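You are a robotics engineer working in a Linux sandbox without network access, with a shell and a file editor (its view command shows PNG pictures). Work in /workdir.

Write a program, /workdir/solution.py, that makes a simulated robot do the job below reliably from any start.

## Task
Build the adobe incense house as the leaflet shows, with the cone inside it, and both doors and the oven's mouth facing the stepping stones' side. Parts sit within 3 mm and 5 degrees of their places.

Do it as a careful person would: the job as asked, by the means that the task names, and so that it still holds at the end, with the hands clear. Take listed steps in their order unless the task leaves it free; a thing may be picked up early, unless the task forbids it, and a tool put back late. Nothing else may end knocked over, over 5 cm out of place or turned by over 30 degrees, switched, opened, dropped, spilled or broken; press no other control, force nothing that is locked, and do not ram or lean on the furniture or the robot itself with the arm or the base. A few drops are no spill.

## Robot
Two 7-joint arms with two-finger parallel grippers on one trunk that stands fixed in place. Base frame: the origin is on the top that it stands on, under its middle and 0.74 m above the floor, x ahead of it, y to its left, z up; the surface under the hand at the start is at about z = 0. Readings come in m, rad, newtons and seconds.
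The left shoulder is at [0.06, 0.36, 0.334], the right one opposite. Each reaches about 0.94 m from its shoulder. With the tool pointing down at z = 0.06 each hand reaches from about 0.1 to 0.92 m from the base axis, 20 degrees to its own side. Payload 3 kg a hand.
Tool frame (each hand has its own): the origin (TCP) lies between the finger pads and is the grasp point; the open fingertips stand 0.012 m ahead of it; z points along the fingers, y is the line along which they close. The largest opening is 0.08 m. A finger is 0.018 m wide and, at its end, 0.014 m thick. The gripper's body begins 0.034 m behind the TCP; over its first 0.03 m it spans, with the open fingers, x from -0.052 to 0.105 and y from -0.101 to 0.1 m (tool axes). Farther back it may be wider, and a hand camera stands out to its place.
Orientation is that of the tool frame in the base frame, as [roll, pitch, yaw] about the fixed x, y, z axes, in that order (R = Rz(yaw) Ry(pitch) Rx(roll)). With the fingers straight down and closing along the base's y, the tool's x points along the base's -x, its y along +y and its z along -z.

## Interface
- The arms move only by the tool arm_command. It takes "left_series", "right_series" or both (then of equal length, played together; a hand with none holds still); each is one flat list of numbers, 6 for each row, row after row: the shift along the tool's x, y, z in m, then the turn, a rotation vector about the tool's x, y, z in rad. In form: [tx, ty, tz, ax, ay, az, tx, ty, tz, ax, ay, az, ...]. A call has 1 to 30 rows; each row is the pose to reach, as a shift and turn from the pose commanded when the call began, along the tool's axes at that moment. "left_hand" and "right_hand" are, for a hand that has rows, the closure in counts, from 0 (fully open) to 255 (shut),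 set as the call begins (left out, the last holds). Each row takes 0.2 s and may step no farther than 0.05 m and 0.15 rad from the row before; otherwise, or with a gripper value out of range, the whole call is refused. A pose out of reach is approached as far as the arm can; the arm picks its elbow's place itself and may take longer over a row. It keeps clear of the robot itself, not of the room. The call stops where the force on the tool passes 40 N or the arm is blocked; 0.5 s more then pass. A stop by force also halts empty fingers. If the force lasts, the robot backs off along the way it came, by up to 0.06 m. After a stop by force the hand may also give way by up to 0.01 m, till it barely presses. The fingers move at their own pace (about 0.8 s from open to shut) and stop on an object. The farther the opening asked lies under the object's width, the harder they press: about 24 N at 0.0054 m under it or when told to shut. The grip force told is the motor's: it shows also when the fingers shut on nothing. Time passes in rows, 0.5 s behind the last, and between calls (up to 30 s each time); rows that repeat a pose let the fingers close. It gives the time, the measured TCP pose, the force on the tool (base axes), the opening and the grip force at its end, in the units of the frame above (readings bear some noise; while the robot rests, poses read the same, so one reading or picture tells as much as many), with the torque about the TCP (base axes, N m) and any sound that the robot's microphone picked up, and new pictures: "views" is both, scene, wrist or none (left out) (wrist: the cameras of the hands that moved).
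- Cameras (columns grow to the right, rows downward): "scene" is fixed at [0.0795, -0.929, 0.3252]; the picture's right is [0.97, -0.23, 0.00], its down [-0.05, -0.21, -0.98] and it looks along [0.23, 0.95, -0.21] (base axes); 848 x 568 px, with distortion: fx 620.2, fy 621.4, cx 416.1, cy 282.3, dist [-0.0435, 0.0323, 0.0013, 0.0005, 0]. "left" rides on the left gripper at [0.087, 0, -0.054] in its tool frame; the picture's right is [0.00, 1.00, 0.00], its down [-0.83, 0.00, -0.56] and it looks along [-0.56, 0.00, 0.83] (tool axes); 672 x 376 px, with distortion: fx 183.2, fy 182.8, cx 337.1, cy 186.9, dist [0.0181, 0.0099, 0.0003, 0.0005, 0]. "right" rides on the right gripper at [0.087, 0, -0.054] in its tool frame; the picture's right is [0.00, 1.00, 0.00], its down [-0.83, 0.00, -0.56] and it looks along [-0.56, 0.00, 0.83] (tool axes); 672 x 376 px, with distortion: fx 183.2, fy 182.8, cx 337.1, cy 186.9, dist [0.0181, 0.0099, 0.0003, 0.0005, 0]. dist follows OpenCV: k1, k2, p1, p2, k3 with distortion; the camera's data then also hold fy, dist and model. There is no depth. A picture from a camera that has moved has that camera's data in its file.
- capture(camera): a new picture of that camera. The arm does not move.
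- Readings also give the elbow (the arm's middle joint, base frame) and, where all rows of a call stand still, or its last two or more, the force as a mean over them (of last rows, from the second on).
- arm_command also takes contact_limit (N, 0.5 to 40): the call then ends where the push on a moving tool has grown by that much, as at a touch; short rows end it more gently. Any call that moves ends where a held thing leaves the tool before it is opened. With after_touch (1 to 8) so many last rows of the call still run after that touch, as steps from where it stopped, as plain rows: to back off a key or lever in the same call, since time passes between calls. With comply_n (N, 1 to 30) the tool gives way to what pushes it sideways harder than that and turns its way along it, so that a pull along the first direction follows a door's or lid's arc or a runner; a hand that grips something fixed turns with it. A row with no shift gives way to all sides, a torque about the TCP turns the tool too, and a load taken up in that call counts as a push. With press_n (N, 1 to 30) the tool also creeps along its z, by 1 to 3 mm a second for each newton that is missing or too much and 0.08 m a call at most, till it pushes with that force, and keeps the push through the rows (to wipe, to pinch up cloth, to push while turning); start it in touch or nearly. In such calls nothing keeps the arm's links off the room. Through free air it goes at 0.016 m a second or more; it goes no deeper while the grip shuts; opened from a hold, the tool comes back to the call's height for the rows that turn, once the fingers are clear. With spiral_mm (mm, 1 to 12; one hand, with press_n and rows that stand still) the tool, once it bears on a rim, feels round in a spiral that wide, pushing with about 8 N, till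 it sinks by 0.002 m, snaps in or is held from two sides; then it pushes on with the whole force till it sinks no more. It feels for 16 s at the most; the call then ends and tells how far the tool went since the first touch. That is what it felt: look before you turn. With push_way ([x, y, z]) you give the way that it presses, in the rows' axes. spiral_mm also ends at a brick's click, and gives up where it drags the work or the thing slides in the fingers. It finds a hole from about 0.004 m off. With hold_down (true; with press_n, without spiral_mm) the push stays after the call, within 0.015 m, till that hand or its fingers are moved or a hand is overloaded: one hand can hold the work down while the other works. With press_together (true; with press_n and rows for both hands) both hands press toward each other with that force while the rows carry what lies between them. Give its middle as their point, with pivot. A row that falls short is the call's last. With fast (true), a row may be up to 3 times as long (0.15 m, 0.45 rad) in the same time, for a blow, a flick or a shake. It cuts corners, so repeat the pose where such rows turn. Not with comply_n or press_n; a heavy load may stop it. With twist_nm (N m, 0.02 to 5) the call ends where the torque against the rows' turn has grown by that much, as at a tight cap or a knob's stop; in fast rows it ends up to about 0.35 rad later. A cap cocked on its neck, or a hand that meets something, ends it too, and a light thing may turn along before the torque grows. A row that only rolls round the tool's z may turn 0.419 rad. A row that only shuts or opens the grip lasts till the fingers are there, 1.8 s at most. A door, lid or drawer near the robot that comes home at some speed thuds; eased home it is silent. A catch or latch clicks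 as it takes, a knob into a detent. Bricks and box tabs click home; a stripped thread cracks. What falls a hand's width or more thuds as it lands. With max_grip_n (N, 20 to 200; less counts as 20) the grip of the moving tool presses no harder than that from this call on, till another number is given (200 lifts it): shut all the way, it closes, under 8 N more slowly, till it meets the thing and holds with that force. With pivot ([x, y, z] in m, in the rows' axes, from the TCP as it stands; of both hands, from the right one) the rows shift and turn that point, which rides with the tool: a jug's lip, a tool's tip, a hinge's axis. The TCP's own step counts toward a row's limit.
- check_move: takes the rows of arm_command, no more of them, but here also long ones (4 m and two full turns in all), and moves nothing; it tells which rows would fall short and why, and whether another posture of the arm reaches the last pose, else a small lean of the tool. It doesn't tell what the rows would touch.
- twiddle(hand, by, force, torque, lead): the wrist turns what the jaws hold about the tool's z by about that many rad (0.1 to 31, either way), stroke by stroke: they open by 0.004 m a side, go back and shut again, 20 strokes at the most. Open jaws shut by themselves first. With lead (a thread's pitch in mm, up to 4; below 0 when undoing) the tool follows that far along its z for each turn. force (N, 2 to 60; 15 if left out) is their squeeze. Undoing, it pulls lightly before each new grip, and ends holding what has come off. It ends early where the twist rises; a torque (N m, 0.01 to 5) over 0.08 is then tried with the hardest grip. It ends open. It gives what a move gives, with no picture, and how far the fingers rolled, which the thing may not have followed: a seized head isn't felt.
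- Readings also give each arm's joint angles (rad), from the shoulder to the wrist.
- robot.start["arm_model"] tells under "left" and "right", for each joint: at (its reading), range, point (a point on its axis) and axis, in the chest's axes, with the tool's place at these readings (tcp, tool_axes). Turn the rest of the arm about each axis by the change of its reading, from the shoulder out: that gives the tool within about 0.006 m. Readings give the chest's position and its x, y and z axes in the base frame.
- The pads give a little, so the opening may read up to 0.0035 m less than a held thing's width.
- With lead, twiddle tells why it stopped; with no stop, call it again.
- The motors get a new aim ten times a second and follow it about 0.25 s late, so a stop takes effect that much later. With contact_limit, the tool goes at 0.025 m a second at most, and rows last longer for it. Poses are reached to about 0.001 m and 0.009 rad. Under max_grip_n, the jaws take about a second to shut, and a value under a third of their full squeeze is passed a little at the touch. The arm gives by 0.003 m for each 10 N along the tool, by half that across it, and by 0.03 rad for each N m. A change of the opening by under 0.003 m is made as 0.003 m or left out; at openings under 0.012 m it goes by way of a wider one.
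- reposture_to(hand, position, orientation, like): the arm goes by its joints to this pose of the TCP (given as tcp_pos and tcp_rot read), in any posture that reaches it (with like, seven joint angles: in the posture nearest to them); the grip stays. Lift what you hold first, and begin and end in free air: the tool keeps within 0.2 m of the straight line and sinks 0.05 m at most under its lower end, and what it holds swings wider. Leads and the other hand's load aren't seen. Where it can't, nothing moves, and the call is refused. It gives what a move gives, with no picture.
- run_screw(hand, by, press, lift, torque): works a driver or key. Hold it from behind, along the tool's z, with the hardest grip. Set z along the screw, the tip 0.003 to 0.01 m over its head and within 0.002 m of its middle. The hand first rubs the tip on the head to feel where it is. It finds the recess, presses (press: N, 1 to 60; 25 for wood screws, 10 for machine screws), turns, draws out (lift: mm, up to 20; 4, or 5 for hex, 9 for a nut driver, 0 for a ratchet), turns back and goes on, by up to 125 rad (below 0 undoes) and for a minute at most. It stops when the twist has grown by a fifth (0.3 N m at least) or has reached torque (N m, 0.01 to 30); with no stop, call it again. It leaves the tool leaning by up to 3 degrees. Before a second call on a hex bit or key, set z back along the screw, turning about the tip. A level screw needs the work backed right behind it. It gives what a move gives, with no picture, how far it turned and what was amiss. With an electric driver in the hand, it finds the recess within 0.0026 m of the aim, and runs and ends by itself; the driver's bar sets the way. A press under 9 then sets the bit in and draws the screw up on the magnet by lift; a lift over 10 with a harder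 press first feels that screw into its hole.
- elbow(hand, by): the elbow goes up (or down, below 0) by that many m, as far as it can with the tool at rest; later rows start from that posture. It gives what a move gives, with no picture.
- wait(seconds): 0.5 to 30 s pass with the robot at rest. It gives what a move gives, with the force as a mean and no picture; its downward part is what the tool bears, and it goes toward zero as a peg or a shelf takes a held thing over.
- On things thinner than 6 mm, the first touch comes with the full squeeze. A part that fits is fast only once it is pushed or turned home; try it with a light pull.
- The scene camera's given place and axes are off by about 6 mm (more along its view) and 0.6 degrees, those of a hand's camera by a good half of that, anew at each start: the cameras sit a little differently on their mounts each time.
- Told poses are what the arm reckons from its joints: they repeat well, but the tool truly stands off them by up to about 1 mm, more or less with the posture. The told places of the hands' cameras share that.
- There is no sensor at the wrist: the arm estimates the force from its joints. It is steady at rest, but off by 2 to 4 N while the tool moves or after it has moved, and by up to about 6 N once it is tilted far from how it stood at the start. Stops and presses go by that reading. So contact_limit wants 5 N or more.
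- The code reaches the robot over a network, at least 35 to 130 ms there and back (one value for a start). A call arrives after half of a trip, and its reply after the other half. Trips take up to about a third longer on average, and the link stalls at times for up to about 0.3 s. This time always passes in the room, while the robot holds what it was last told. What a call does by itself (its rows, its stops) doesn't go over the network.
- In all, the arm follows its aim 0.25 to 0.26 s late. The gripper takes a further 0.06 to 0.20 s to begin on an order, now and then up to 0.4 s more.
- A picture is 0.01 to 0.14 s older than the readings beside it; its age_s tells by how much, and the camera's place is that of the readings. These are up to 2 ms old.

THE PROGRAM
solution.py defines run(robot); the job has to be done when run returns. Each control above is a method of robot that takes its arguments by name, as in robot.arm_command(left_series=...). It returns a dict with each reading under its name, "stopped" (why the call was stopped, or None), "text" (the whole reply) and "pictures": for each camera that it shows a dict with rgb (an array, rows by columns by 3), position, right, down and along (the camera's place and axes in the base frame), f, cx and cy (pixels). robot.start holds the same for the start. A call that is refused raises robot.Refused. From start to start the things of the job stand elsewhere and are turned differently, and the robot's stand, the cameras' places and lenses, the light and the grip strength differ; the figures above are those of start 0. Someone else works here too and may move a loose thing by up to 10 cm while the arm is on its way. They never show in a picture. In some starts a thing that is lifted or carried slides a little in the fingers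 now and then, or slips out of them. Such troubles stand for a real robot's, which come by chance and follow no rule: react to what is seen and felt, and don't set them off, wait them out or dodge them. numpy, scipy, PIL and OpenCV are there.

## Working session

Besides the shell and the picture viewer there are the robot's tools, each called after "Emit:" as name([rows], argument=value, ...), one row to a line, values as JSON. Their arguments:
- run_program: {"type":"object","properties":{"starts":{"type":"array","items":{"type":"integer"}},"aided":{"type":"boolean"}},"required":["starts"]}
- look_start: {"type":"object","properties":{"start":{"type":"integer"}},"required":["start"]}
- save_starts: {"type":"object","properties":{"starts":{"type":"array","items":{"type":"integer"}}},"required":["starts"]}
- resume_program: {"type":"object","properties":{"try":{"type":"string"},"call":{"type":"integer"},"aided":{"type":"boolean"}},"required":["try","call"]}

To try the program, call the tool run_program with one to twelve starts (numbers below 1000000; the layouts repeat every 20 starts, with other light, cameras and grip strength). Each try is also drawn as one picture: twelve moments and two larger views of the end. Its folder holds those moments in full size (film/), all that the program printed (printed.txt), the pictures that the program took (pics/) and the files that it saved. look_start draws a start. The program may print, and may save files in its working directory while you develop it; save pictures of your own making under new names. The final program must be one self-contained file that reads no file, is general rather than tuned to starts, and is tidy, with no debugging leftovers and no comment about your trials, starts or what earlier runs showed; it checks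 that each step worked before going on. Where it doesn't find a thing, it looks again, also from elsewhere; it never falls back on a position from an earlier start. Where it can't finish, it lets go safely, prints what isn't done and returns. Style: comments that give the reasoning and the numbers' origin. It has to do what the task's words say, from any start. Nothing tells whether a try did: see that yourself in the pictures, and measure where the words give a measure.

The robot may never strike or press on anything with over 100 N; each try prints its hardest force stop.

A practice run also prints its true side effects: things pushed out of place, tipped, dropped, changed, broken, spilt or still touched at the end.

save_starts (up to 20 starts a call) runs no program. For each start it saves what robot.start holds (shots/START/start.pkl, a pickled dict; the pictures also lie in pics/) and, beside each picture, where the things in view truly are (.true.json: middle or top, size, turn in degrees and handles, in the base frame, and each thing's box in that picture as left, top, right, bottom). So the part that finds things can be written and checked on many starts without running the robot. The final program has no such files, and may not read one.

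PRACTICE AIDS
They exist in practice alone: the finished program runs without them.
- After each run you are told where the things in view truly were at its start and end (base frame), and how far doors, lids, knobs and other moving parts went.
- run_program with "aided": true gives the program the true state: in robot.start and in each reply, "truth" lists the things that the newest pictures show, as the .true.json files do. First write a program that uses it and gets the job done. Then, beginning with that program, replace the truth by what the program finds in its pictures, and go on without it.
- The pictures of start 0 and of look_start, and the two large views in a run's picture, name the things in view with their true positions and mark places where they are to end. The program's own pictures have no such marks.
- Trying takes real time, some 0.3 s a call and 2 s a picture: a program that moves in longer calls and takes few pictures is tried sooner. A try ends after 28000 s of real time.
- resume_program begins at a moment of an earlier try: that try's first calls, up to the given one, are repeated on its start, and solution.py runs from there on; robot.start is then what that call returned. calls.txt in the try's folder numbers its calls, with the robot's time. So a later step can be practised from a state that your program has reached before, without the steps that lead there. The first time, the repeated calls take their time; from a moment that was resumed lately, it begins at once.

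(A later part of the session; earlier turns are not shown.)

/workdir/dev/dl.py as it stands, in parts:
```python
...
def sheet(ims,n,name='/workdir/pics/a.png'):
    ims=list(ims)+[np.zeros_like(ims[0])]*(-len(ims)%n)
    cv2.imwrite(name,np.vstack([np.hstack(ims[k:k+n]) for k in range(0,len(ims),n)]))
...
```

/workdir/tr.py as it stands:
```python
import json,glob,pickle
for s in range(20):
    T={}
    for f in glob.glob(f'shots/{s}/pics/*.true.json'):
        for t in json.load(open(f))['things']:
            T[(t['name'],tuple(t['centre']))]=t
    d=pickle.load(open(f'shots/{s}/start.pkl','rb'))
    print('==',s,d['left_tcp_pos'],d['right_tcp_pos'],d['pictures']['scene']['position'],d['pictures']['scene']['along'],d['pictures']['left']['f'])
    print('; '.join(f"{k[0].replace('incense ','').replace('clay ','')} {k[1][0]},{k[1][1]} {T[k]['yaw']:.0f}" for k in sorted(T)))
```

```bash
cd /workdir && cat src/d_view.py
```

```text
# ----------------------------------------------------------------------------
# Pictures, and fitting shapes to their edges
# ----------------------------------------------------------------------------

def tool_pose(reply, hand):
    return pose(reply[hand + "_tcp_pos"], Rotation.from_euler("xyz", reply[hand + "_tcp_rot"]).as_rotvec())


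class Mount:
    """Where a hand camera sits on its tool: as told at the start, and a correction to that.

    Camera poses are reckoned from the tool's reading, so that what is seen and what is
    commanded share one and the same error of the arm."""

    def __init__(self, start, hand):
        picture = start["pictures"][hand]
        axes = np.c_[picture["right"], picture["down"], picture["along"]]
        self.told = inverse(tool_pose(start, hand)) @ pose(picture["position"], Rotation.from_matrix(axes).as_rotvec())
        self.error = np.eye(4)


class View:
    def __init__(self, reply, hand, mount):
        picture = reply["pictures"][hand]
        self.hand, self.mount = hand, mount
        self.rgb = picture["rgb"]
        self.focal = np.array([picture["f"], picture.get("fy", picture["f"])])
        self.middle = np.array([picture["cx"], picture["cy"]])
        self.distortion = np.array(picture.get("dist", np.zeros(5)), float)
        self.tool = tool_pose(reply, hand)
        self.opening = reply[hand + "_grip_width"]

    @property
    def camera(self):
        return self.tool @ self.mount.told @ self.mount.error

    @property
    def eye(self):
        return self.camera[:3, 3]

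    def project(self, points):
        """Pixels of base-frame points; far outside the picture for those behind the camera."""
        local = apply(inverse(self.camera), points)
        flat = np.clip(local[..., :2] / np.maximum(local[..., 2:], 1e-4), -4, 4)
        flat[local[..., 2] < 0.005] = 4
        x, y = flat[..., 0], flat[..., 1]
        k1, k2, p1, p2, k3 = self.distortion
        r2 = np.minimum(x * x + y * y, 5.0)
        radial = 1 + r2 * (k1 + r2 * (k2 + r2 * k3))
        bent = np.stack([x * radial + 2 * p1 * x * y + p2 * (r2 + 2 * x * x),
                         y * radial + p1 * (r2 + 2 * y * y) + 2 * p2 * x * y], -1)
        return bent * self.focal + self.middle

    def rays(self, pixels):
        flat = (np.asarray(pixels, float).reshape(-1, 1, 2) - self.middle) / self.focal
        flat = cv2.undistortPoints(flat, np.eye(3), self.distortion).reshape(-1, 2)
        return unit(np.c_[flat, np.ones(len(flat))]) @ self.camera[:3, :3].T

    def inside(self, pixels, margin=0):
        size = np.array(self.rgb.shape[1::-1])
        return ((pixels >= margin) & (pixels <= size - 1 - margin)).all(-1)


def sample(image, pixels):
    """Bilinear values of an image at an array of pixels, zero outside it."""
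    flat = pixels.reshape(-1, 2).astype(np.float32)
    count = len(flat)
    flat = np.resize(flat, (count // 1024 + 1, 1024, 2))
    values = cv2.remap(image, flat, None, cv2.INTER_LINEAR).reshape(-1, *image.shape[2:])
    return values[:count].reshape(pixels.shape[:-1] + image.shape[2:])


def visible_outline(view, thing, others, spacing=3.0):
    """Points about `spacing` pixels apart on those edges of a thing that the view shows.

    Gives the points, a direction along the edge and one away from the material (all in the
    thing's frame) and the material's colour."""
    eye = apply(inverse(thing.at), view.eye)
    pixel = 1 / view.focal[0]
    found = []
    for number, item in enumerate(thing.shape.pieces + thing.shape.marks):
        start, end, outward = item.outline(eye)
        if not len(start):
            continue
        middle = (start + end) / 2 - eye
        length = np.linalg.norm(np.cross(end - start, unit(middle)), axis=1) / np.linalg.norm(middle, axis=1)
        total = np.r_[0, np.cumsum(length / pixel)]
        stations = np.arange(spacing / 2, total[-1], spacing)
        edge = np.searchsorted(total, stations) - 1
        share = (stations - total[edge]) / (total[edge + 1] - total[edge])
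        found.append((start[edge] + share[:, None] * (end - start)[edge], unit(end - start)[edge], outward[edge],
                      np.full(len(edge), item.colour, object), np.full(len(edge), isinstance(item, Mark)),
                      np.full(len(edge), number)))
    if not found:
        return [np.zeros((0, 3))] * 3 + [np.zeros(0, object), np.zeros(0, bool), np.zeros(0, int)]
    found = [np.concatenate(column) for column in zip(*found)]
    found = [column[view.inside(view.project(apply(thing.at, found[0])), 4)] for column in found]
    points, _, outward, _, is_mark, _ = found
    distance = np.linalg.norm(points - eye, axis=1)
    scene = [thing] + others + hand_things(view.tool, view.opening)
    keep = np.ones(len(points), bool)
    for offset in (-2.0, 1.0, 3.0):
        rays = unit(apply(thing.at, points + outward * (offset * pixel * distance)[:, None]) - view.eye)
        depth, index, _ = cast(scene, view.eye, rays)
        if offset < 0:
            keep &= (index == 0) & (~is_mark | (depth > distance - 5 * MM))
        else:
            # Beside an outline there has to be background, not more of the same thing.
            keep &= np.where(index == 0, is_mark | (depth > distance + 15 * MM), depth > distance - 2 * MM)
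    return [column[keep] for column in found]


# Brightness, and two colour differences that count 2.5 times as much: shadows change
# brightness alone, the edge of a part nearly always changes colour too.
EDGE_AXES = np.array([[1 / 3, 1 / 3, 1 / 3], [1.25, -1.25, 0], [0.625, 0.625, -1.25]], np.float32)


def measure_edges(view, thing, outline, reach):
    """Look across each outline point, `reach` pixels either way, for the likeliest edge."""
    points, along, outward, colours, is_mark, _ = outline
    pixels = view.project(apply(thing.at, points))
    tangent = unit(view.project(apply(thing.at, points + along * 1e-4)) - pixels)
    normal = tangent[:, ::-1] * (1, -1)
    normal *= np.sign((normal * (view.project(apply(thing.at, points + outward * 1e-4)) - pixels)).sum(1))[:, None]
    steps = np.arange(-reach - 3, reach + 3.1, 0.5)
    line = pixels[:, None] + normal[:, None] * steps[:, None]
    image = view.rgb.astype(np.float32)
    profile = sum(sample(image, line + tangent[:, None] * side) for side in (-1, 0, 1)) / 3
    change = (profile[:, 4:] - profile[:, :-4]) @ EDGE_AXES.T
    steps, line = steps[2:-2], line[:, 2:-2]
    slope = np.linalg.norm(change, axis=2)
    strength = slope / (ndimage.uniform_filter1d(profile.mean(2), 9, axis=1)[:, 2:-2] + 30)
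    score = np.minimum(strength, 0.25) * np.exp(-0.5 * (steps / reach) ** 2)
    score *= view.inside(line, 2) & (strength > 0.04) & (np.abs(steps) <= reach)
    score *= (slope >= np.roll(slope, 1, 1)) & (slope > np.roll(slope, -1, 1))
    score[is_mark] *= change[is_mark, :, 0] < 0
    score[colours == "pad"] *= change[colours == "pad", :, 0] > 12
    best = np.clip(score.argmax(1), 1, len(steps) - 2)
    rows = np.arange(len(best))
    before, peak, after = (slope[rows, best + k] for k in (-1, 0, 1))
    offset = steps[best] + 0.25 * (after - before) / np.maximum(2 * peak - before - after, 1e-6)
    weight = np.minimum(strength[rows, best] / 0.15, 1) * (score[rows, best] > 0)
    return normal, pixels + normal * np.where(weight > 0, offset, 0)[:, None], weight


class Freedom:
    """Things that may move together, about the axes of a frame, by about the given spreads."""

    def __init__(self, things, frame, shifts, turns):
        self.things, self.frame = list(things), frame.copy()
        self.spread = np.r_[shifts, turns].astype(float) + 1e-7
        self.total = np.zeros(6)

    def move(self, step):
        change = self.frame @ pose(step[:3], step[3:]) @ inverse(self.frame)
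        self.frame = change @ self.frame
        for thing in self.things:
            thing.at = change @ thing.at
        self.total += step


def pad_outline(view):
    """Points on the four clean edges of each dark finger pad, in the tool frame."""
    tip, heel, far_heel = PAD_CORNERS * MM + (0, view.opening / 2, 0)
    inward = np.array([0, -6 * MM, 0])
    edges = [(tip + inward, tip, (0, 0, 1)), (tip, heel, (0, 1, 0)),
             (heel, far_heel, (0, 1, 0)), (far_heel, far_heel + inward, (0, 0, -1))]
    columns = [], [], []
    for (start, end, outward), side in itertools.product(np.array(edges), (1, -1)):
        for share in np.linspace(0.2, 0.8, 8):
            for column, value in zip(columns, (start + share * (end - start), unit(end - start), outward)):
                column.append(value * (1, side, 1))
    count = len(columns[0])
    return [np.array(column) for column in columns] + [np.full(count, "pad", object), np.zeros(count, bool), np.zeros(count, int)]


def fit(views, freedoms, others=(), reaches=(8, 4, 2.5, 2), mount_spread=None):
    """Move the things till their outlines lie on the pictures' edges (robust Gauss-Newton).

    With mount_spread the camera's mount is solved for too, tied to the tool by the finger pads.
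    Each freedom is left with `seen` (outline points in view), `support` (the share of them
    that lie on an edge) and `sigma` (how well each of its axes is fixed)."""
    things = [thing for freedom in freedoms for thing in freedom.things]
    calibrating = mount_spread is not None
    spread = np.concatenate([f.spread for f in freedoms] + [mount_spread] * calibrating)
    total = np.concatenate([f.total for f in freedoms] + [np.zeros(6)] * calibrating)
    for reach in reaches:
        batches = []
        for view in views:
            outlines = [(number, thing, visible_outline(view, thing, [t for t in things + list(others) if t is not thing]))
                        for number, freedom in enumerate(freedoms) for thing in freedom.things]
            if calibrating:
                outlines.append((None, Thing("pads", None, view.tool), pad_outline(view)))
            batches += [(view, number, thing, outline[0], *measure_edges(view, thing, outline, reach))
                        for number, thing, outline in outlines if len(outline[0])]
        for softness in (1.0, 0.5, 0.3, 0.3):
            normal_matrix, pull = np.diag(spread ** -2.0), -total / spread ** 2
            tally = np.zeros((len(freedoms), 2))
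            for view, number, thing, points, normal, target, weight in batches:
                world, camera = apply(thing.at, points), view.camera
                miss = ((target - view.project(world)) * normal).sum(1)
                local = apply(inverse(camera), world)
                scaled = normal * view.focal / local[:, 2:]
                gradient = np.c_[scaled, -(scaled * local[:, :2]).sum(1) / local[:, 2]]
                rows = np.zeros((len(points), len(spread) // 6, 6))
                if number is not None:
                    frame = freedoms[number].frame
                    own = gradient @ camera[:3, :3].T @ frame[:3, :3]
                    rows[:, number] = np.c_[own, np.cross(apply(inverse(frame), world), own)]
                    tally[number] += len(points), ((weight > 0) & (np.abs(miss) < 1.3)).sum()
                if calibrating:
                    rows[:, -1] = -np.c_[gradient, np.cross(local, gradient)]
                rows = rows.reshape(len(points), -1)
                # Neighbouring points err together, so each counts as good to one pixel only.
                trust = weight / (1 + (miss / max(reach * softness, 0.6)) ** 2) ** 2
                normal_matrix += (rows.T * trust) @ rows
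                pull += rows.T @ (trust * miss)
            step = np.linalg.solve(normal_matrix, pull)
            total += step
            for freedom, own_step in zip(freedoms, step.reshape(-1, 6)):
                freedom.move(own_step)
            if calibrating:
                views[0].mount.error = views[0].mount.error @ pose(step[-6:-3], step[-3:])
    sigmas = np.sqrt(np.diag(np.linalg.inv(normal_matrix))).reshape(-1, 6)
    for freedom, (seen, matched), sigma in zip(freedoms, tally, sigmas):
        freedom.seen, freedom.support, freedom.sigma = seen, matched / max(seen, 1), sigma
```

```bash
cd /workdir && cat dev/dl.py dev/xarm.py dev/e5.py dev/xlib2.py dev/tr.py
```

```text
import glob,pickle,sys,json,time
for f in sorted(glob.glob('/workdir/src/*.py')): exec(compile(open(f).read(),f,'exec'))
np.set_printoptions(precision=2,suppress=True,linewidth=200)
def vec(T): return np.r_[T[:3,3]*1000,Rotation.from_matrix(T[:3,:3]).as_rotvec()/DEG]
def draw(view,things,others=(),scale=2,crop=None,gain=1.2,edges=True):
    im=cv2.resize(np.clip(view.rgb[...,::-1]*float(gain),0,255).astype('uint8'),None,fx=scale,fy=scale,interpolation=cv2.INTER_CUBIC)
    allp=[]
    for t in things:
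        o=visible_outline(view,t,[u for u in list(things)+list(others) if u is not t])
        if not len(o[0]): continue
        px=view.project(apply(t.at,o[0])); n,tg,w=measure_edges(view,t,o,2); allp.append(px)
        for p,q,ww in zip(px,tg,w):
            ok=ww>0 and np.linalg.norm(p-q)<1.3
            cv2.circle(im,tuple(int(round(v*16)) for v in (p+0.5)*scale-0.5),10 if scale<3 else 16,(0,255,0) if ok else (255,0,255),-1,cv2.LINE_AA,4)
    if crop:
        c=np.vstack(allp) if allp else np.array([[336,188.]]); c=(c.min(0)+c.max(0))/2*scale
        im=cv2.getRectSubPix(im,crop,tuple(np.round(c)+0.5))
    return im
def sheet(ims,n,name='/workdir/pics/a.png'):
    ims=list(ims)+[np.zeros_like(ims[0])]*(-len(ims)%n)
    cv2.imwrite(name,np.vstack([np.hstack(ims[k:k+n]) for k in range(0,len(ims),n)]))
def truth_of(L):
    T={}
    for l in L:
        for t in l[2].get('truth',[]): T[(t['name'],tuple(t['centre']))]=t
    return list(T.values())
MS=np.r_[[5*MM]*3,[0.5*DEG]*3]; SS=np.r_[[0.3*MM]*3,[0.05*DEG]*3]
def calibrate_log(L,M=None,verbose=False):
    t=[t for t in truth_of(L) if 'plinth' in t['name']][0]
    M={h:Mount([r for _,hh,r in L if hh==h and h in r['pictures']][0],h) for h in SIDE}; out={}
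    for h in SIDE:
        V=[View(r,hh,M[hh]) for tag,hh,r in L if tag in('calib','clay yard plinth') and hh==h and hh in r['pictures']]
        P=Thing('plinth',PLINTH,flat_pose(*t['centre'][:2],t['yaw']*DEG))
        fr=Freedom([P],P.at,(0.01,0.01,0.0007),(0.15*DEG,0.15*DEG,0.1)); fit(V,[fr],reaches=(16,12,8,6,4,3,2,2),mount_spread=MS)
        out[h]=(V,P,fr)
        if verbose: print(h,vec(M[h].error),fr.total*([1000]*3+[57.3]*3),fr.seen,round(fr.support,2))
    return M,out
def ortho(v,T,o,ex,ey,ur,vr,res,grid=5,gain=1.3):
    us=np.arange(ur[0],ur[1],res); vs=np.arange(vr[1],vr[0],-res)
    u,w=np.meshgrid(us,vs); P=np.array(o)+u[...,None]*np.array(ex)+w[...,None]*np.array(ey)
    uv=v.project(apply(T,P*MM)).astype('f'); im=cv2.remap(np.ascontiguousarray(v.rgb[...,::-1]),uv[...,0],uv[...,1],cv2.INTER_CUBIC)
    im=np.clip(im*gain,0,255).astype('uint8'); ov=im.copy()
    for g in np.arange(np.ceil(ur[0]/grid),ur[1]/grid)*grid:
        x=int(round((g-ur[0])/res)); cv2.line(ov,(x,0),(x,im.shape[0]),(255,255,0) if g%10==0 else (128,128,128),1)
    for g in np.arange(np.ceil(vr[0]/grid),vr[1]/grid)*grid:
        y=int(round((vr[1]-g)/res)); cv2.line(ov,(0,y),(im.shape[1],y),(255,255,0) if g%10==0 else (128,128,128),1)
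    im=cv2.addWeighted(im,0.75,ov,0.25,0)
    for g in np.arange(np.ceil(ur[0]/10),ur[1]/10)*10: cv2.putText(im,f'{g:.0f}',(int((g-ur[0])/res)+1,10),0,0.35,(0,255,255))
    for g in np.arange(np.ceil(vr[0]/10),vr[1]/10)*10: cv2.putText(im,f'{g:.0f}',(0,int((vr[1]-g)/res)-1),0,0.35,(0,255,255))
    return im
def tpose(t,z=0): return flat_pose(*t['centre'][:2],t['yaw']*DEG,z)
X_,Y_,Z_=np.eye(3)
import numpy as np, cv2, pickle, time
from scipy.spatial.transform import Rotation
SIDE={'left':1,'right':-1}
FLIP=np.diag([-1.,1,-1])
def tool_axes(s):
    return Rotation.from_euler('ZYX',[s[3],-s[4],s[5]]).as_matrix()@FLIP
class Arm:
    def __init__(s,robot,hand):
        s.robot,s.hand=robot,hand; s.reply=robot.start; s.aim=np.zeros(6); s.aim=s.where()
    def where(s):
        R=Rotation.from_euler('xyz',s.reply[s.hand+'_tcp_rot']).as_matrix()
        e=Rotation.from_matrix(R@FLIP).as_euler('ZYX')
        return np.r_[s.reply[s.hand+'_tcp_pos'],s.aim[3]+(e[0]-s.aim[3]+np.pi)%(2*np.pi)-np.pi,-e[1],e[2]]
    def go(s,*wps,step=0.045,**kw):
        seq=[];a=s.aim
        for b in wps:
            b=np.r_[b,np.zeros(6-len(b))]; n=max(1,int(np.ceil(max(np.linalg.norm(b[:3]-a[:3])/step,np.linalg.norm(b[3:]-a[3:])/0.13))))
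            seq+=[a+(b-a)*i/n for i in range(1,n+1)]; a=b
        while seq:
            part,seq=seq[:30],seq[30:]; R0=tool_axes(s.aim); rows=[]
            for q in part: rows+=list(R0.T@(q[:3]-s.aim[:3]))+list(Rotation.from_matrix(R0.T@tool_axes(q)).as_rotvec())
            s.reply=s.robot.arm_command(**{s.hand+'_series':[float(v) for v in rows]},**(kw if not seq else {}))
            s.aim=q; w=s.where()
            if s.reply['stopped'] or np.linalg.norm(w[:3]-q[:3])>0.004 or np.linalg.norm(w[3:]-q[3:])>0.03:
                print('STOP',s.hand,q.round(3),w.round(3),s.reply['stopped'],s.reply[s.hand+'_joint angles']); s.aim=w; break
        return s.reply
SH={'left':np.array([0.06,0.36]),'right':np.array([0.06,-0.36])}
def boxpts(lo,hi,d=0.008):
    ax=[np.linspace(a,b,max(2,int((b-a)/d)+2)) for a,b in zip(lo,hi)]
    g=np.stack(np.meshgrid(*ax,indexing='ij'),-1).reshape(-1,3)
    return g[((g==lo)|(g==hi)).any(1)]
GP=np.vstack([boxpts([-.032,-.101,-.105],[.032,.101,-.034]),boxpts([-.052,-.022,-.085],[-.03,.022,-.04]),boxpts([.03,-.016,-.09],[.11,.016,-.045]),
 boxpts([-.01,.04,-.034],[.01,.062,.012]),boxpts([-.01,-.062,-.034],[.01,-.04,.012]),boxpts([-.07,-.07,-.25],[.07,.07,-.105],0.02)])
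def clear(p,R,truth):
    P=GP@R.T+p; m=P[:,2].min()
    for t in truth:
        a=np.radians(t['yaw']); c,s=np.cos(a),np.sin(a); d=P-t['centre']
        q=np.stack([d[:,0]*c+d[:,1]*s,-d[:,0]*s+d[:,1]*c,d[:,2]],1)
        e=np.abs(q)-np.array(t['size'])/2
        dist=np.linalg.norm(np.maximum(e,0),axis=1)+np.minimum(e.max(1),0)
        if 'leaflet' in t['name']: dist=np.maximum(dist,-(q[:,1]+0.0965)*0.89+P[:,2]*0.454)
        m=min(m,dist.min())
    for b in SH.values(): m=min(m,(np.linalg.norm(P[:,:2]-b,axis=1)-0.12).min())
    m=min(m,(np.linalg.norm(P[:,:2],axis=1)-0.08).min())
    m=min(m,(np.maximum(-0.44-P[:,1],0)>0).astype(float).dot(P[:,2]<0.12)*-1+1)
    return m
def wrap_head(h,p,yaw):
    az=np.arctan2(p[1]-SH[h][1],p[0]-SH[h][0]); mid=az+(0.785 if h=='right' else -0.785)
    y=mid+(yaw-mid+np.pi)%(2*np.pi)-np.pi
    return y if abs(y-mid)<2.6 else None
def run(robot):
    arms={h:Arm(robot,h) for h in SIDE}; log=[]; truth=robot.start['truth']
    PARK={h:[0.38,0.66*g,0.36,0.5*g] for h,g in SIDE.items()}
    for h,a in arms.items():
        a.go(np.r_[a.aim[:2],0.36],[0.45,a.aim[1],0.36],PARK[h]) if a.aim[1]*SIDE[h]>0.15 else None
    for h,a in arms.items():
        if abs(a.aim[1])<0.6: a.go(np.r_[a.aim[:2],0.36],[0.45,a.aim[1],0.36],PARK[h])
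    pl=[t for t in truth if 'plinth' in t['name']]
    r=np.radians
    for h,a in arms.items():
        g=SIDE[h]
        for x,y,z,hd,t in [(0.42,0.47,0.27,0,-15),(0.45,0.28,0.27,0,-25),(0.45,0.09,0.27,0,-25),(0.27,0.06,0.2,0,-30),(0.29,0.2,0.2,-20,-30),(0.36,0.33,0.2,-80,-10)]:
            rep=a.go([x,y*g,z,r(hd)*g,r(t)],views='wrist'); log.append(('survey',h,rep))
            pl+=[t for t in rep['truth'] if 'plinth' in t['name']]
        c=pl[-1]['centre']
        a.go([c[0],c[1],0.18,r(40)*g])
        for hd in (40,-50,-140):
            rep=a.go([c[0],c[1],0.10,r(hd)*g],views='wrist'); log.append(('calib',h,rep))
        a.go([c[0],c[1],0.2,r(-140)*g],[0.42,0.3*g,0.3,0],PARK[h])
    T={}
    for l in log:
        for t in l[2]['truth']: T[(t['name'],tuple(t['centre']))]=t
    truth=list(T.values())
    for h,a in arms.items():
        if not SIDEVIEWS: break
        g=SIDE[h]
        for t in truth:
            if not any(k in t['name'] for k in('flat roof','room','chimney','incense','oven','cactus','short','beam')): continue
            c=np.array(t['centre']); 
            if 'beam' in t['name'] and any(l[0]==t['name'] for l in log): continue
            d=c[:2]-SH[h]; az=np.arctan2(d[1],d[0])
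            if not 0.36<np.linalg.norm(d)<0.75: continue
            cands=[]
            for k in range(4):
                yw=az+(r(t['yaw']+90*k)-az+np.pi)%(2*np.pi)-np.pi
                if abs(yw-az)>1.3: continue
                for tilt in (56,48):
                    s6=np.r_[0,0,0,yw,r(tilt),0]; R=tool_axes(s6)
                    for dist in (0.06,0.075,0.09):
                        for zc in (0.032,0.045,0.06):
                            s6=s6.copy(); s6[:3]=np.r_[c[:2]-dist*np.array([np.cos(yw),np.sin(yw)]),zc]-R@np.array([0.087,0,-0.054])
                            if min(clear(s6[:3]+[0,0,u],R,truth) for u in(0,0.03,0.06,0.1))>0.008: cands.append((dist+zc-(k==1)*0.03,s6))
            for _,s6 in sorted(cands,key=lambda c:c[0])[:1]:
                robot.reposture_to(hand=h,position=[0.42,0.3*g,0.33],orientation=[np.pi,0,np.pi],like=[0.17,-0.6,0,2.6,0,1.1,0.17]); a.aim=np.r_[0.42,0.3*g,0.33,0,0,0]
                up=s6+[0,0,0.12,0,0,0]; mid=np.r_[min(up[0],0.42),up[1],0.28,up[3:]]
                rep=a.go(mid,up); 
                if np.allclose(a.aim,up):
                    rep=a.go(s6,views='wrist')
                    if h in rep['pictures']: log.append((t['name'],h,rep))
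                a.go(a.aim+[0,0,0.12,0,0,0],mid,[0.42,0.3*g,0.33])
        a.go(PARK[h],**{h+'_hand':255}); log.append(('shut',h,a.go(PARK[h][:3]+[0],views='wrist')))
    pickle.dump(log,open('log.pkl','wb'))
SH={'left':np.array([0.06,0.36]),'right':np.array([0.06,-0.36])}
def boxpts(lo,hi,d=0.008):
    ax=[np.linspace(a,b,max(2,int((b-a)/d)+2)) for a,b in zip(lo,hi)]
    g=np.stack(np.meshgrid(*ax,indexing='ij'),-1).reshape(-1,3)
    return g[((g==lo)|(g==hi)).any(1)]
GP=np.vstack([boxpts([-.032,-.101,-.105],[.032,.101,-.034]),boxpts([-.052,-.022,-.085],[-.03,.022,-.04]),boxpts([.03,-.016,-.09],[.11,.016,-.045]),
 boxpts([-.01,.04,-.034],[.01,.062,.012]),boxpts([-.01,-.062,-.034],[.01,-.04,.012]),boxpts([-.07,-.07,-.25],[.07,.07,-.105],0.02)])
def clear(p,R,truth):
    P=GP@R.T+p; m=P[:,2].min()
    for t in truth:
        a=np.radians(t['yaw']); c,s=np.cos(a),np.sin(a); d=P-t['centre']
        q=np.stack([d[:,0]*c+d[:,1]*s,-d[:,0]*s+d[:,1]*c,d[:,2]],1)
        e=np.abs(q)-np.array(t['size'])/2
        dist=np.linalg.norm(np.maximum(e,0),axis=1)+np.minimum(e.max(1),0)
        if 'leaflet' in t['name']: dist=np.maximum(dist,-(q[:,1]+0.0965)*0.89+P[:,2]*0.454)
        m=min(m,dist.min())
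    for b in SH.values(): m=min(m,(np.linalg.norm(P[:,:2]-b,axis=1)-0.12).min())
    m=min(m,(np.linalg.norm(P[:,:2],axis=1)-0.08).min())
    m=min(m,(np.maximum(-0.44-P[:,1],0)>0).astype(float).dot(P[:,2]<0.12)*-1+1)
    return m
def wrap_head(h,p,yaw):
    az=np.arctan2(p[1]-SH[h][1],p[0]-SH[h][0]); mid=az+(0.785 if h=='right' else -0.785)
    y=mid+(yaw-mid+np.pi)%(2*np.pi)-np.pi
    return y if abs(y-mid)<2.6 else None
class Y(X):
    def __init__(s,robot):
        super().__init__(robot); s.st={h:np.r_[s.pose(h)[0],0,0] for h in SH}
    def check(s,h,*wps):
        p0,R0=s.cmd[h]; rows=[]; a=s.st[h]
        for b in wps:
            b=np.array(b); n=int(abs(b[3]-a[3])/1.0)+1
            for i in range(1,n+1):
                q=a+(b-a)*i/n; rows+=list(R0.T@(q[:3]-p0))+list(Rot.from_matrix(R0.T@down(q[3],q[4])).as_rotvec())
            a=b
        return s.r.check_move(**{h+'_series':[float(v) for v in rows]})
    def path(s,h,*wps,**kw):
        seq=[];a=s.st[h]
        for b in wps:
            b=np.array(b,float); n=max(1,int(np.ceil(max(np.linalg.norm(b[:3]-a[:3])/0.045,np.linalg.norm(b[3:]-a[3:])/0.14))))
            seq+=[a+(b-a)*i/n for i in range(1,n+1)]; a=b
        while seq:
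            part,seq=seq[:30],seq[30:]; p0,R0=s.cmd[h]; rows=[]
            for q in part: rows+=list(R0.T@(q[:3]-p0))+list(Rot.from_matrix(R0.T@down(q[3],q[4])).as_rotvec())
            s.last=s.r.arm_command(**{h+'_series':[float(v) for v in rows]},**(kw if not seq else {}))
            s.st[h]=q; s.cmd[h]=(q[:3],down(q[3],q[4])); pm,Rm=s.pose(h)
            if s.last['stopped'] or np.linalg.norm(pm-q[:3])>0.004:
                print('STOP',h,q.round(3),pm,s.last['stopped'],s.last[h+'_joint angles'],s.last['text'][-200:]); s.cmd[h]=(pm,Rm)
                e=Rot.from_matrix(Rm@np.diag([-1.,1,-1])).as_euler('ZYX'); s.st[h]=np.r_[pm,q[3]+(e[0]-q[3]+np.pi)%(2*np.pi)-np.pi,-e[1]]; return s.last
        return s.lastcat: dev/tr.py: No such file or directory
```

```bash
cd /workdir && cat tr.py; python3 tr.py | head -60; cat dev/t4.py; cat dev/t1.py; ls shots/0 shots/0/pics; cat shots/0/pics/*left*.true.json | head -50
```

```text
import json,glob,pickle
for s in range(20):
    T={}
    for f in glob.glob(f'shots/{s}/pics/*.true.json'):
        for t in json.load(open(f))['things']:
            T[(t['name'],tuple(t['centre']))]=t
    d=pickle.load(open(f'shots/{s}/start.pkl','rb'))
    print('==',s,d['left_tcp_pos'],d['right_tcp_pos'],d['pictures']['scene']['position'],d['pictures']['scene']['along'],d['pictures']['left']['f'])
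    print('; '.join(f"{k[0].replace('incense ','').replace('clay ','')} {k[1][0]},{k[1][1]} {T[k]['yaw']:.0f}" for k in sorted(T)))
== 0 [0.5371, 0.2192, 0.3266] [0.5916, -0.327, 0.2896] [ 0.0795 -0.929   0.3252] [ 0.2267  0.9504 -0.2128] 183.2
adobe house leaflet 0.581,-0.042 -87; cactus 0.411,0.053 150; yard plinth 0.269,-0.019 -92; dome oven 0.392,-0.131 -114; door wall 0.305,0.186 -81; extruder barrel 0.385,-0.42 -90; flat roof 0.502,-0.318 -152; cone 0.479,0.198 120; holder 0.186,0.329 -169; plain wall 0.348,0.193 -81; roof beam 0.235,-0.244 3; roof beam 0.237,-0.282 3; roof beam 0.239,-0.32 3; short wall 0.385,0.236 -81; short wall 0.397,0.165 -81; upper room 0.136,-0.136 35
== 1 [0.5137, 0.4323, 0.2479] [0.5398, -0.0198, 0.347] [-0.0956 -0.0046  0.8869] [ 0.4377 -0.0314 -0.8986] 183.2
adobe house leaflet 0.639,0.032 -91; chimney pot 0.371,-0.157 161; cactus 0.312,-0.208 108; yard plinth 0.277,0.029 31; dome oven 0.445,-0.168 -54; door wall 0.361,0.235 -90; flat roof 0.515,-0.305 -92; cone 0.256,0.187 -19; holder 0.244,0.258 -85; plain wall 0.405,0.235 -90; roof beam 0.174,-0.15 30; roof beam 0.193,-0.182 30; roof beam 0.212,-0.215 30; short wall 0.449,0.199 -90; short wall 0.449,0.271 -90; upper room 0.417,0.375 34
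== 2 [0.4849, 0.0209, 0.3227] [0.5731, -0.3602, 0.3223] [ 0.0556 -0.9098  0.4619] [ 0.2876  0.8729 -0.3941] 183.2
adobe house leaflet 0.526,-0.23 -87; chimney pot 0.356,-0.396 63; yard plinth 0.21,-0.13 -92; door wall 0.276,0.073 -91; extruder barrel 0.335,-0.52 -90; flat roof 0.359,-0.305 -98; holder 0.174,0.099 -76; plain wall 0.32,0.073 -91; roof beam 0.208,-0.366 -32; roof beam 0.228,-0.334 -32; roof beam 0.249,-0.302 -32; short wall 0.364,0.037 -91; short wall 0.365,0.109 -91; slotted drying block 0.32,0.073 -91; upper room 0.377,-0.07 -6
== 3 [0.633, 0.2244, 0.2396] [0.6177, -0.2879, 0.3281] [-0.039  -0.0181  1.003 ] [ 0.3849 -0.0415 -0.922 ] 183.2
adobe house leaflet 0.635,-0.114 -89; chimney pot 0.241,0.176 -112; cactus 0.406,-0.161 39; yard plinth 0.214,-0.023 86; dome oven 0.475,-0.065 -42; door wall 0.383,0.113 -118; flat roof 0.367,-0.269 122; cone 0.312,0.276 -41; holder 0.125,0.151 -124; plain wall 0.422,0.092 -118; roof beam 0.224,-0.296 -2; roof beam 0.225,-0.258 -2; roof beam 0.226,-0.22 -2; short wall 0.444,0.04 -118; short wall 0.477,0.104 -118; upper room 0.356,-0.063 116
== 4 [0.487, 0.4631, 0.3295] [0.5398, -0.0194, 0.2548] [0.0596 0.1726 1.0895] [ 0.1077 -0.1539 -0.9822] 183.2
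adobe house leaflet 0.589,-0.004 -90; chimney pot 0.118,0.187 157; cactus 0.344,-0.166 -8; yard plinth 0.2,0.029 -97; dome oven 0.356,-0.271 92; door wall 0.336,0.168 -88; flat roof 0.367,0.016 -31; cone 0.429,0.349 47; holder 0.329,-0.068 160; plain wall 0.38,0.17 -88; roof beam 0.15,-0.249 -16; roof beam 0.161,-0.213 -16; roof beam 0.171,-0.177 -16; short wall 0.423,0.207 -88; short wall 0.425,0.135 -88; upper room 0.176,0.192 -132
== 5 [0.5227, 0.4043, 0.2764] [0.5979, -0.0699, 0.2988] [ 0.1183 -0.7692  0.3442] [ 0.3184  0.9128 -0.2558] 183.2
adobe house leaflet 0.632,-0.008 -92; chimney pot 0.448,-0.032 -1; cactus 0.319,-0.273 10; yard plinth 0.294,-0.002 -92; dome oven 0.413,0.039 -19; door wall 0.247,0.264 -86; flat roof 0.456,-0.204 101; cone 0.514,0.291 -75; holder 0.142,0.111 -7; plain wall 0.291,0.268 -86; roof beam 0.265,-0.145 2; roof beam 0.267,-0.183 2; roof beam 0.268,-0.221 2; short wall 0.332,0.307 -86; short wall 0.337,0.235 -86; upper room 0.407,0.22 -83
== 6 [0.4905, 0.4665, 0.312] [0.6654, -0.1174, 0.3056] [-0.6699  1.953   0.6693] [ 0.4328 -0.8694 -0.2383] 183.2
adobe house leaflet 0.634,0.02 -90; candle 0.347,0.709 -90; cactus 0.454,-0.137 150; yard plinth 0.318,0.036 -86; dome oven 0.438,0.004 -161; door wall 0.347,0.234 -86; flat roof 0.433,-0.206 -171; holder 0.442,0.387 138; plain wall 0.391,0.237 -86; roof beam 0.131,-0.159 36; roof beam 0.153,-0.19 36; roof beam 0.175,-0.221 36; short wall 0.433,0.275 -86; short wall 0.437,0.203 -86; slotted drying block 0.391,0.237 -86; upper room 0.201,0.294 -70
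== 7 [0.5501, 0.1817, 0.3085] [0.5272, -0.3517, 0.2535] [0.1379 0.8026 0.3147] [ 0.2814 -0.9408 -0.1892] 183.2
chimney pot 0.363,-0.063 -46; cactus 0.392,0.035 -14; yard plinth 0.207,-0.045 -6; coil die 0.424,-0.56 -90; dome oven 0.362,-0.146 -168; door wall 0.301,0.184 -68; extruder barrel 0.435,-0.47 -90; flat roof 0.416,-0.327 75; holder 0.141,0.079 27; plain wall 0.342,0.2 -68; roof beam 0.174,-0.246 0; roof beam 0.174,-0.208 0; roof beam 0.174,-0.17 0; short wall 0.369,0.25 -68; short wall 0.396,0.184 -68; upper room 0.422,-0.225 -27
== 8 [0.5327, 0.4085, 0.2655] [0.5571, -0.051, 0.3057] [ 0.1268 -0.7334  0.3754] [ 0.3277  0.8887 -0.3206] 183.2
adobe house leaflet 0.617,-0.048 -84; chimney pot 0.469,-0.079 -24; yard plinth 0.276,-0.017 19; dome oven 0.446,0.102 -125; door wall 0.268,0.274 -99; flat roof 0.449,-0.169 -102; cone 0.43,0.247 -131; holder 0.337,0.426 -77; plain wall 0.312,0.268 -99; roof beam 0.297,-0.174 5; roof beam 0.3,-0.212 5; roof beam 0.304,-0.249 5; short wall 0.35,0.226 -99; short wall 0.361,0.297 -99; slotted drying block 0.312,0.268 -99; upper room 0.241,0.149 0
== 9 [0.5616, 0.2142, 0.2869] [0.5565, -0.1993, 0.3259] [ 0.0583 -0.123   1.013 ] [ 0.2637  0.1449 -0.9537] 183.2
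adobe house leaflet 0.633,-0.091 -92; chimney pot 0.31,0.135 35; cactus 0.438,-0.274 38; yard plinth 0.263,-0.086 -70; dome oven 0.324,-0.386 -170; door wall 0.385,0.151 -69; flat roof 0.435,-0.166 149; cone 0.46,-0.023 -139; holder 0.41,-0.075 -61; plain wall 0.426,0.167 -69; roof beam 0.296,-0.325 -4; roof beam 0.299,-0.287 -4; roof beam 0.301,-0.249 -4; short wall 0.455,0.216 -69; short wall 0.48,0.148 -69; upper room 0.282,0.214 -48
== 10 [0.4921, 0.2665, 0.2726] [0.5446, -0.1317, 0.2803] [0.1238 0.0236 1.0473] [ 0.1163  0.0326 -0.9927] 183.2
adobe house leaflet 0.64,0.011 -91; chimney pot 0.233,0.182 163; cactus 0.139,-0.158 -71; yard plinth 0.195,0.017 -72; dome oven 0.384,-0.084 41; door wall 0.335,0.276 -93; flat roof 0.448,-0.251 6; cone 0.381,0.113 -133; holder 0.488,0.279 101; plain wall 0.379,0.273 -93; roof beam 0.329,-0.228 -7; roof beam 0.333,-0.19 -7; roof beam 0.338,-0.153 -7; short wall 0.421,0.235 -93; short wall 0.425,0.307 -93; upper room 0.46,-0.139 -16
== 11 [0.5833, 0.3179, 0.2537] [0.6111, -0.3, 0.3391] [-0.2107 -0.1342  1.3519] [ 0.3671  0.0724 -0.9274] 183.2
chimney pot 0.332,-0.013 4; cactus 0.477,-0.089 107; yard plinth 0.192,-0.044 -176; dome oven 0.433,0.024 144; door wall 0.38,0.164 -105; flat roof 0.448,-0.183 -128; cone 0.533,0.226 168; holder 0.306,0.166 12; plain wall 0.423,0.153 -105; roof beam 0.216,-0.21 18; roof beam 0.228,-0.246 18; roof beam 0.24,-0.282 18; short wall 0.456,0.107 -105; short wall 0.475,0.177 -105; slotted drying block 0.423,0.153 -105; upper room 0.369,-0.072 115
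== 12 [0.6507, 0.1704, 0.3058] [0.4429, -0.2817, 0.2548] [-0.0139 -0.9254  0.4564] [ 0.2829  0.8921 -0.3524] 183.2
chimney pot 0.471,-0.192 -150; cactus 0.416,-0.251 -13; yard plinth 0.303,-0.084 -95; dome oven 0.43,-0.096 35; door wall 0.369,0.14 -98; extruder barrel 0.435,-0.47 -90; flat roof 0.425,-0.376 8; cone 0.3,0.116 10; holder 0.29,0.067 76; plain wall 0.413,0.134 -98; roof beam 0.234,-0.266 27; roof beam 0.251,-0.3 27; roof beam 0.268,-0.334 27; short wall 0.451,0.092 -98; short wall 0.462,0.163 -98; upper room 0.178,-0.012 35
== 13 [0.6162, 0.1686, 0.2693] [0.5455, -0.2737, 0.3281] [0.1267 0.7318 0.4582] [ 0.3668 -0.8351 -0.4099] 183.2
adobe house leaflet 0.622,-0.075 -90; chimney pot 0.116,0.039 30; cactus 0.484,-0.311 73; yard plinth 0.28,-0.084 -91; dome oven 0.432,-0.168 45; door wall 0.39,0.098 -90; flat roof 0.445,-0.4 -3; cone 0.315,0.198 70; holder 0.371,0.266 155; plain wall 0.434,0.098 -90; roof beam 0.278,-0.23 1; roof beam 0.279,-0.306 1; roof beam 0.279,-0.268 1; short wall 0.478,0.062 -90; short wall 0.478,0.134 -90; upper room 0.478,-0.038 74
== 14 [0.4897, 0.2693, 0.3084] [0.6432, -0.2705, 0.2448] [ 0.0361 -0.8027  0.3978] [ 0.4987  0.8089 -0.3116] 183.2
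chimney pot 0.481,0.07 34; cactus 0.522,-0.328 155; yard plinth 0.258,0.011 -81; dome oven 0.324,-0.286 -30; door wall 0.283,0.304 -94; extruder barrel 0.435,-0.37 -90; flat roof 0.408,-0.014 -90; cone 0.493,0.159 128; holder 0.41,0.133 -166; plain wall 0.327,0.301 -94; roof beam 0.221,-0.262 -11; roof beam 0.228,-0.224 -11; roof beam 0.236,-0.187 -11; short wall 0.368,0.261 -94; short wall 0.374,0.333 -94; upper room 0.428,-0.16 44
== 15 [0.4319, 0.5067, 0.3479] [0.5179, 0.0087, 0.3404] [-0.1423  0.1112  1.4108] [ 0.255  -0.0475 -0.9658] 183.2
adobe house leaflet 0.543,0.037 -90; chimney pot 0.396,-0.011 -115; cactus 0.317,-0.275 -145; yard plinth 0.258,0.008 -103; dome oven 0.38,-0.209 169; door wall 0.262,0.224 -79; flat roof 0.3,-0.177 -90; cone 0.246,0.349 22; holder 0.071,0.219 -59; plain wall 0.305,0.233 -79; roof beam 0.154,-0.227 -11; roof beam 0.162,-0.19 -11; roof beam 0.169,-0.152 -11; short wall 0.341,0.277 -79; short wall 0.355,0.206 -79; upper room 0.173,0.168 109
== 16 [0.5752, 0.3473, 0.2488] [0.5946, -0.1077, 0.2571] [-0.1801  0.0662  1.2996] [ 0.4053 -0.0252 -0.9138] 183.2
adobe house leaflet 0.639,0.019 -91; chimney pot 0.486,0.009 98; cactus 0.409,-0.048 -159; yard plinth 0.247,-0.026 -1; dome oven 0.393,0.107 -67; door wall 0.388,0.279 -121; flat roof 0.414,-0.215 -22; cone 0.269,0.144 69; holder 0.499,-0.069 -22; plain wall 0.426,0.256 -121; roof beam 0.262,-0.244 -19; roof beam 0.275,-0.209 -19; roof beam 0.287,-0.173 -19; short wall 0.445,0.202 -121; short wall 0.482,0.264 -121; upper room 0.281,0.244 -57
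== 17 [0.642, 0.1973, 0.2499] [0.4927, -0.2427, 0.3435] [ 0.073 -0.891  0.542] [ 0.2072  0.8703 -0.4468] 183.2
adobe house leaflet 0.625,-0.075 -87; chimney pot 0.129,-0.204 -16; cactus 0.476,-0.135 -65; yard plinth 0.303,-0.1 -89; dome oven 0.425,-0.037 -70; door wall 0.301,0.181 -70; flat roof 0.495,-0.364 23; cone 0.234,0.208 101; holder 0.202,0.067 94; plain wall 0.343,0.196 -70; ribbed drying board 0.361,-0.324 -75; roof beam 0.352,-0.287 15; roof beam 0.361,-0.324 15; roof beam 0.371,-0.36 15; short wall 0.372,0.245 -70; short wall 0.396,0.177 -70
== 18 [0.533, 0.2397, 0.2526] [0.5222, -0.2382, 0.2489] [-0.09   -1.1512  0.5488] [ 0.2985  0.8929 -0.3372] 183.2
chimney pot 0.25,0.094 -68; cactus 0.441,-0.326 35; yard plinth 0.225,-0.057 74; dome oven 0.46,-0.015 -82; door wall 0.365,0.146 -53; flat roof 0.461,-0.209 64; cone 0.259,0.18 -13; holder 0.369,-0.078 -104; plain wall 0.4,0.172 -53; roof beam 0.283,-0.27 34; roof beam 0.304,-0.302 34; roof beam 0.326,-0.333 34; short wall 0.414,0.227 -53; short wall 0.457,0.17 -53; slotted drying block 0.4,0.172 -53; upper room 0.439,-0.104 46
== 19 [0.5413, 0.398, 0.2693] [0.5925, -0.1099, 0.2421] [-0.0131 -0.9691  0.7984] [ 0.2476  0.8017 -0.544 ] 183.2
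adobe house leaflet 0.6,-0.013 -89; chimney pot 0.404,0.045 -23; cactus 0.456,0.06 128; yard plinth 0.295,0.02 -90; dome oven 0.397,-0.213 131; door wall 0.334,0.286 -88; flat roof 0.43,-0.099 -23; holder 0.221,0.213 29; plain wall 0.378,0.288 -88; roof beam 0.189,-0.182 21; roof beam 0.203,-0.217 21; roof beam 0.216,-0.253 21; short wall 0.42,0.325 -88; short wall 0.423,0.253 -88; slotted drying block 0.378,0.288 -88; upper room 0.552,0.252 74
exec(open('/workdir/dev/dl.py').read())
ims=[]
for f in sorted(glob.glob('runs/008_*/log.pkl')):
    L=pickle.load(open(f,'rb')); M,_=calibrate_log(L); T={t['name']:t for t in truth_of(L)}
    for i,(tag,h,r) in enumerate(L):
        if tag in T and tag not in('short wall',):
            v=View(r,h,M[h]); Tp=tpose(T[tag]); e=apply(inverse(Tp),v.eye)*1000; d=unit(np.r_[-e[:2],0]); ex=np.cross(d,Z_)
            print(len(ims),f[-12:-8],i,tag,e.round(),end='; ')
            im=ortho(v,Tp,(0,0,0),ex,Z_,(-27,27),(-12,42) if 'cactus' not in tag else (-10,71),0.15 if 'cactus' not in tag else 0.225,gain=1.5)
            im=cv2.copyMakeBorder(im,0,400,0,400,0)[:360,:360]; cv2.putText(im,str(len(ims)),(320,350),0,0.6,(0,0,255),2); ims.append(im)
sheet(ims[:20],5)
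exec(open('/workdir/dev/dl.py').read())
Ls=[pickle.load(open(f,'rb')) for f in sorted(glob.glob('/workdir/runs/007_*/log.pkl'))]
from scipy.optimize import least_squares
for it in range(6):
  res={}; obs=[]
  for L in Ls:
    M,out=calibrate_log(L,verbose=it==5)
    for h,(V,P,fr) in out.items():
        for v in V:
            o=pad_outline(v); obs.append((v,*measure_edges(v,Thing('p',None,v.tool),o,4 if it==0 else 2)))
            o=visible_outline(v,P,[]); n,tg,w=measure_edges(v,P,o,2)
            rays=v.rays(tg)@P.at[:3,:3]; e=apply(inverse(P.at),v.eye); z=o[0][:,2]; q=e+rays*((z-e[2])/rays[:,2])[:,None]
            for k in range(8):
                m=(o[5]==k)&(w>0.3)&(z>0.01); res.setdefault(k,[]).append(np.c_[q[m,:2]*1000,o[1][m,:2],np.einsum('ij,ij->i',q[m]-o[0][m],o[2][m])*1000])
  def f(p):
    PAD_CORNERS[:,1:]=p.reshape(3,2)
    return np.concatenate([w*((tg-v.project(apply(v.tool,pad_outline(v)[0])))*n).sum(1) for v,n,tg,w in obs])
  r=least_squares(f,PAD_CORNERS[:,1:].ravel(),loss='cauchy',f_scale=0.5); print('PAD',r.x,np.median(np.abs(f(r.x))))
print(np.median(f(r.x).reshape(-1,8,8),axis=(0,2)), np.median(np.abs(f(r.x).reshape(-1,8,8)),axis=(0,2)))
ims=[]
for v,n,tg,w in obs[::7][:4]:
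    im=cv2.resize(np.clip(v.rgb[...,::-1]*1.6,0,255).astype('uint8'),None,fx=7,fy=7,interpolation=cv2.INTER_CUBIC)
    for p,q,ww in zip(v.project(apply(v.tool,pad_outline(v)[0])),tg,w):
        cv2.circle(im,tuple(int(x) for x in (p+.5)*7),2,(0,255,0),-1); cv2.circle(im,tuple(int(x) for x in (q+.5)*7),2,(0,0,255) if ww>0 else (255,0,0),-1)
    ims+=[im[225*7:295*7,222*7:282*7],im[225*7:295*7,392*7:452*7]]
sheet(ims,4)
shots/0:
pics
start.pkl

shots/0/pics:
000_left.json
000_left.png
000_left.true.json
000_right.json
000_right.png
000_right.true.json
000_scene.json
000_scene.png
000_scene.true.json
{"time_s": 0.0, "things": [{"name": "clay yard plinth", "centre": [0.269, -0.019, 0.007], "size": [0.21, 0.136, 0.014], "yaw": -92.0, "tilt": 0, "foot_top_z": [0.0, 0.014]}, {"name": "door wall", "centre": [0.305, 0.186, 0.042], "size": [0.112, 0.01, 0.066], "yaw": -81.0, "tilt": 0, "foot_top_z": [0.009, 0.076]}, {"name": "plain wall", "centre": [0.348, 0.193, 0.042], "size": [0.112, 0.01, 0.066], "yaw": -81.0, "tilt": 0, "foot_top_z": [0.009, 0.076]}, {"name": "short wall", "centre": [0.385, 0.236, 0.042], "size": [0.054, 0.01, 0.066], "yaw": -81.0, "tilt": 0, "foot_top_z": [0.009, 0.076], "box": [329, -4, 373, 14]}, {"name": "short wall", "centre": [0.397, 0.165, 0.042], "size": [0.054, 0.01, 0.066], "yaw": -81.0, "tilt": 0, "foot_top_z": [0.009, 0.076], "box": [269, -4, 319, 26]}, {"name": "roof beam", "centre": [0.235, -0.244, 0.019], "size": [0.104, 0.01, 0.01], "yaw": 3.0, "tilt": 0, "foot_top_z": [0.014, 0.024]}, {"name": "roof beam", "centre": [0.237, -0.282, 0.019], "size": [0.104, 0.01, 0.01], "yaw": 3.0, "tilt": 0, "foot_top_z": [0.014, 0.024]}, {"name": "roof beam", "centre": [0.239, -0.32, 0.019], "size": [0.104, 0.01, 0.01], "yaw": 3.0, "tilt": 0, "foot_top_z": [0.014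, 0.024]}, {"name": "flat roof", "centre": [0.502, -0.318, 0.011], "size": [0.09, 0.054, 0.021], "yaw": -152.0, "tilt": 0, "foot_top_z": [0.0, 0.021], "box": [-50, 40, 49, 110]}, {"name": "upper room", "centre": [0.136, -0.136, 0.016], "size": [0.042, 0.036, 0.032], "yaw": 35.0, "tilt": 0, "foot_top_z": [0.0, 0.033]}, {"name": "incense holder", "centre": [0.186, 0.329, 0.008], "size": [0.032, 0.032, 0.016], "yaw": -169.0, "tilt": 0, "foot_top_z": [0.0, 0.016]}, {"name": "incense cone", "centre": [0.479, 0.198, 0.016], "size": [0.015, 0.015, 0.032], "yaw": 120.0, "tilt": 0, "foot_top_z": [0.0, 0.032], "box": [321, 77, 330, 88]}, {"name": "dome oven", "centre": [0.392, -0.131, 0.02], "size": [0.042, 0.042, 0.04], "yaw": -114.0, "tilt": 0, "foot_top_z": [0.0, 0.04], "box": [34, -26, 111, 25]}, {"name": "clay cactus", "centre": [0.411, 0.053, 0.034], "size": [0.033, 0.026, 0.068], "yaw": 150.0, "tilt": 0, "foot_top_z": [0.0, 0.068], "box": [199, 6, 239, 41]}, {"name": "extruder barrel", "centre": [0.385, -0.42, 0.05], "size": [0.051, 0.051, 0.1], "yaw": -90.0, "tilt": 0, "foot_top_z": [0.0, 0.1]}, {"name": "adobe house leaflet", "centre": [0.581, -0.042, 0.133], "size": [0.42, 0.193, 0.265], "yaw": -87.0, "tilt": 0, "foot_top_z": [0.0, 0.265], "box": [-55, 59, 317, 286]}]}
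```

View /workdir/start0/pics/000_scene.png

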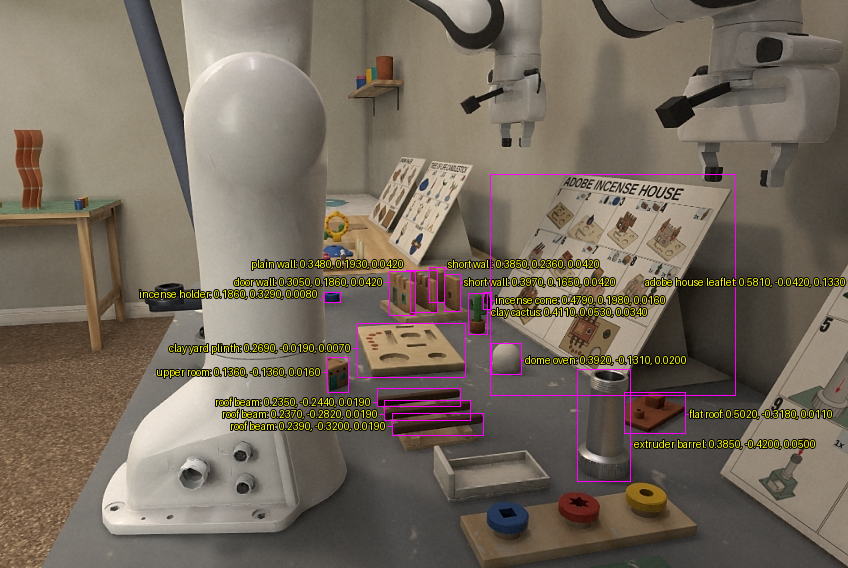

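```bash
cd /workdir && cat > dev/t5.py <<'E'
exec(open('/workdir/dev/dl.py').read())
L=pickle.load(open(sys.argv[1],'rb'))
ims=[np.ascontiguousarray(r['pictures'][h]['rgb'][...,::-1]) for tag,h,r in L if tag=='survey']
sheet(ims,3)
E
python3 dev/t5.py runs/007_start2/log.pkl
```

```text
(no output)
```

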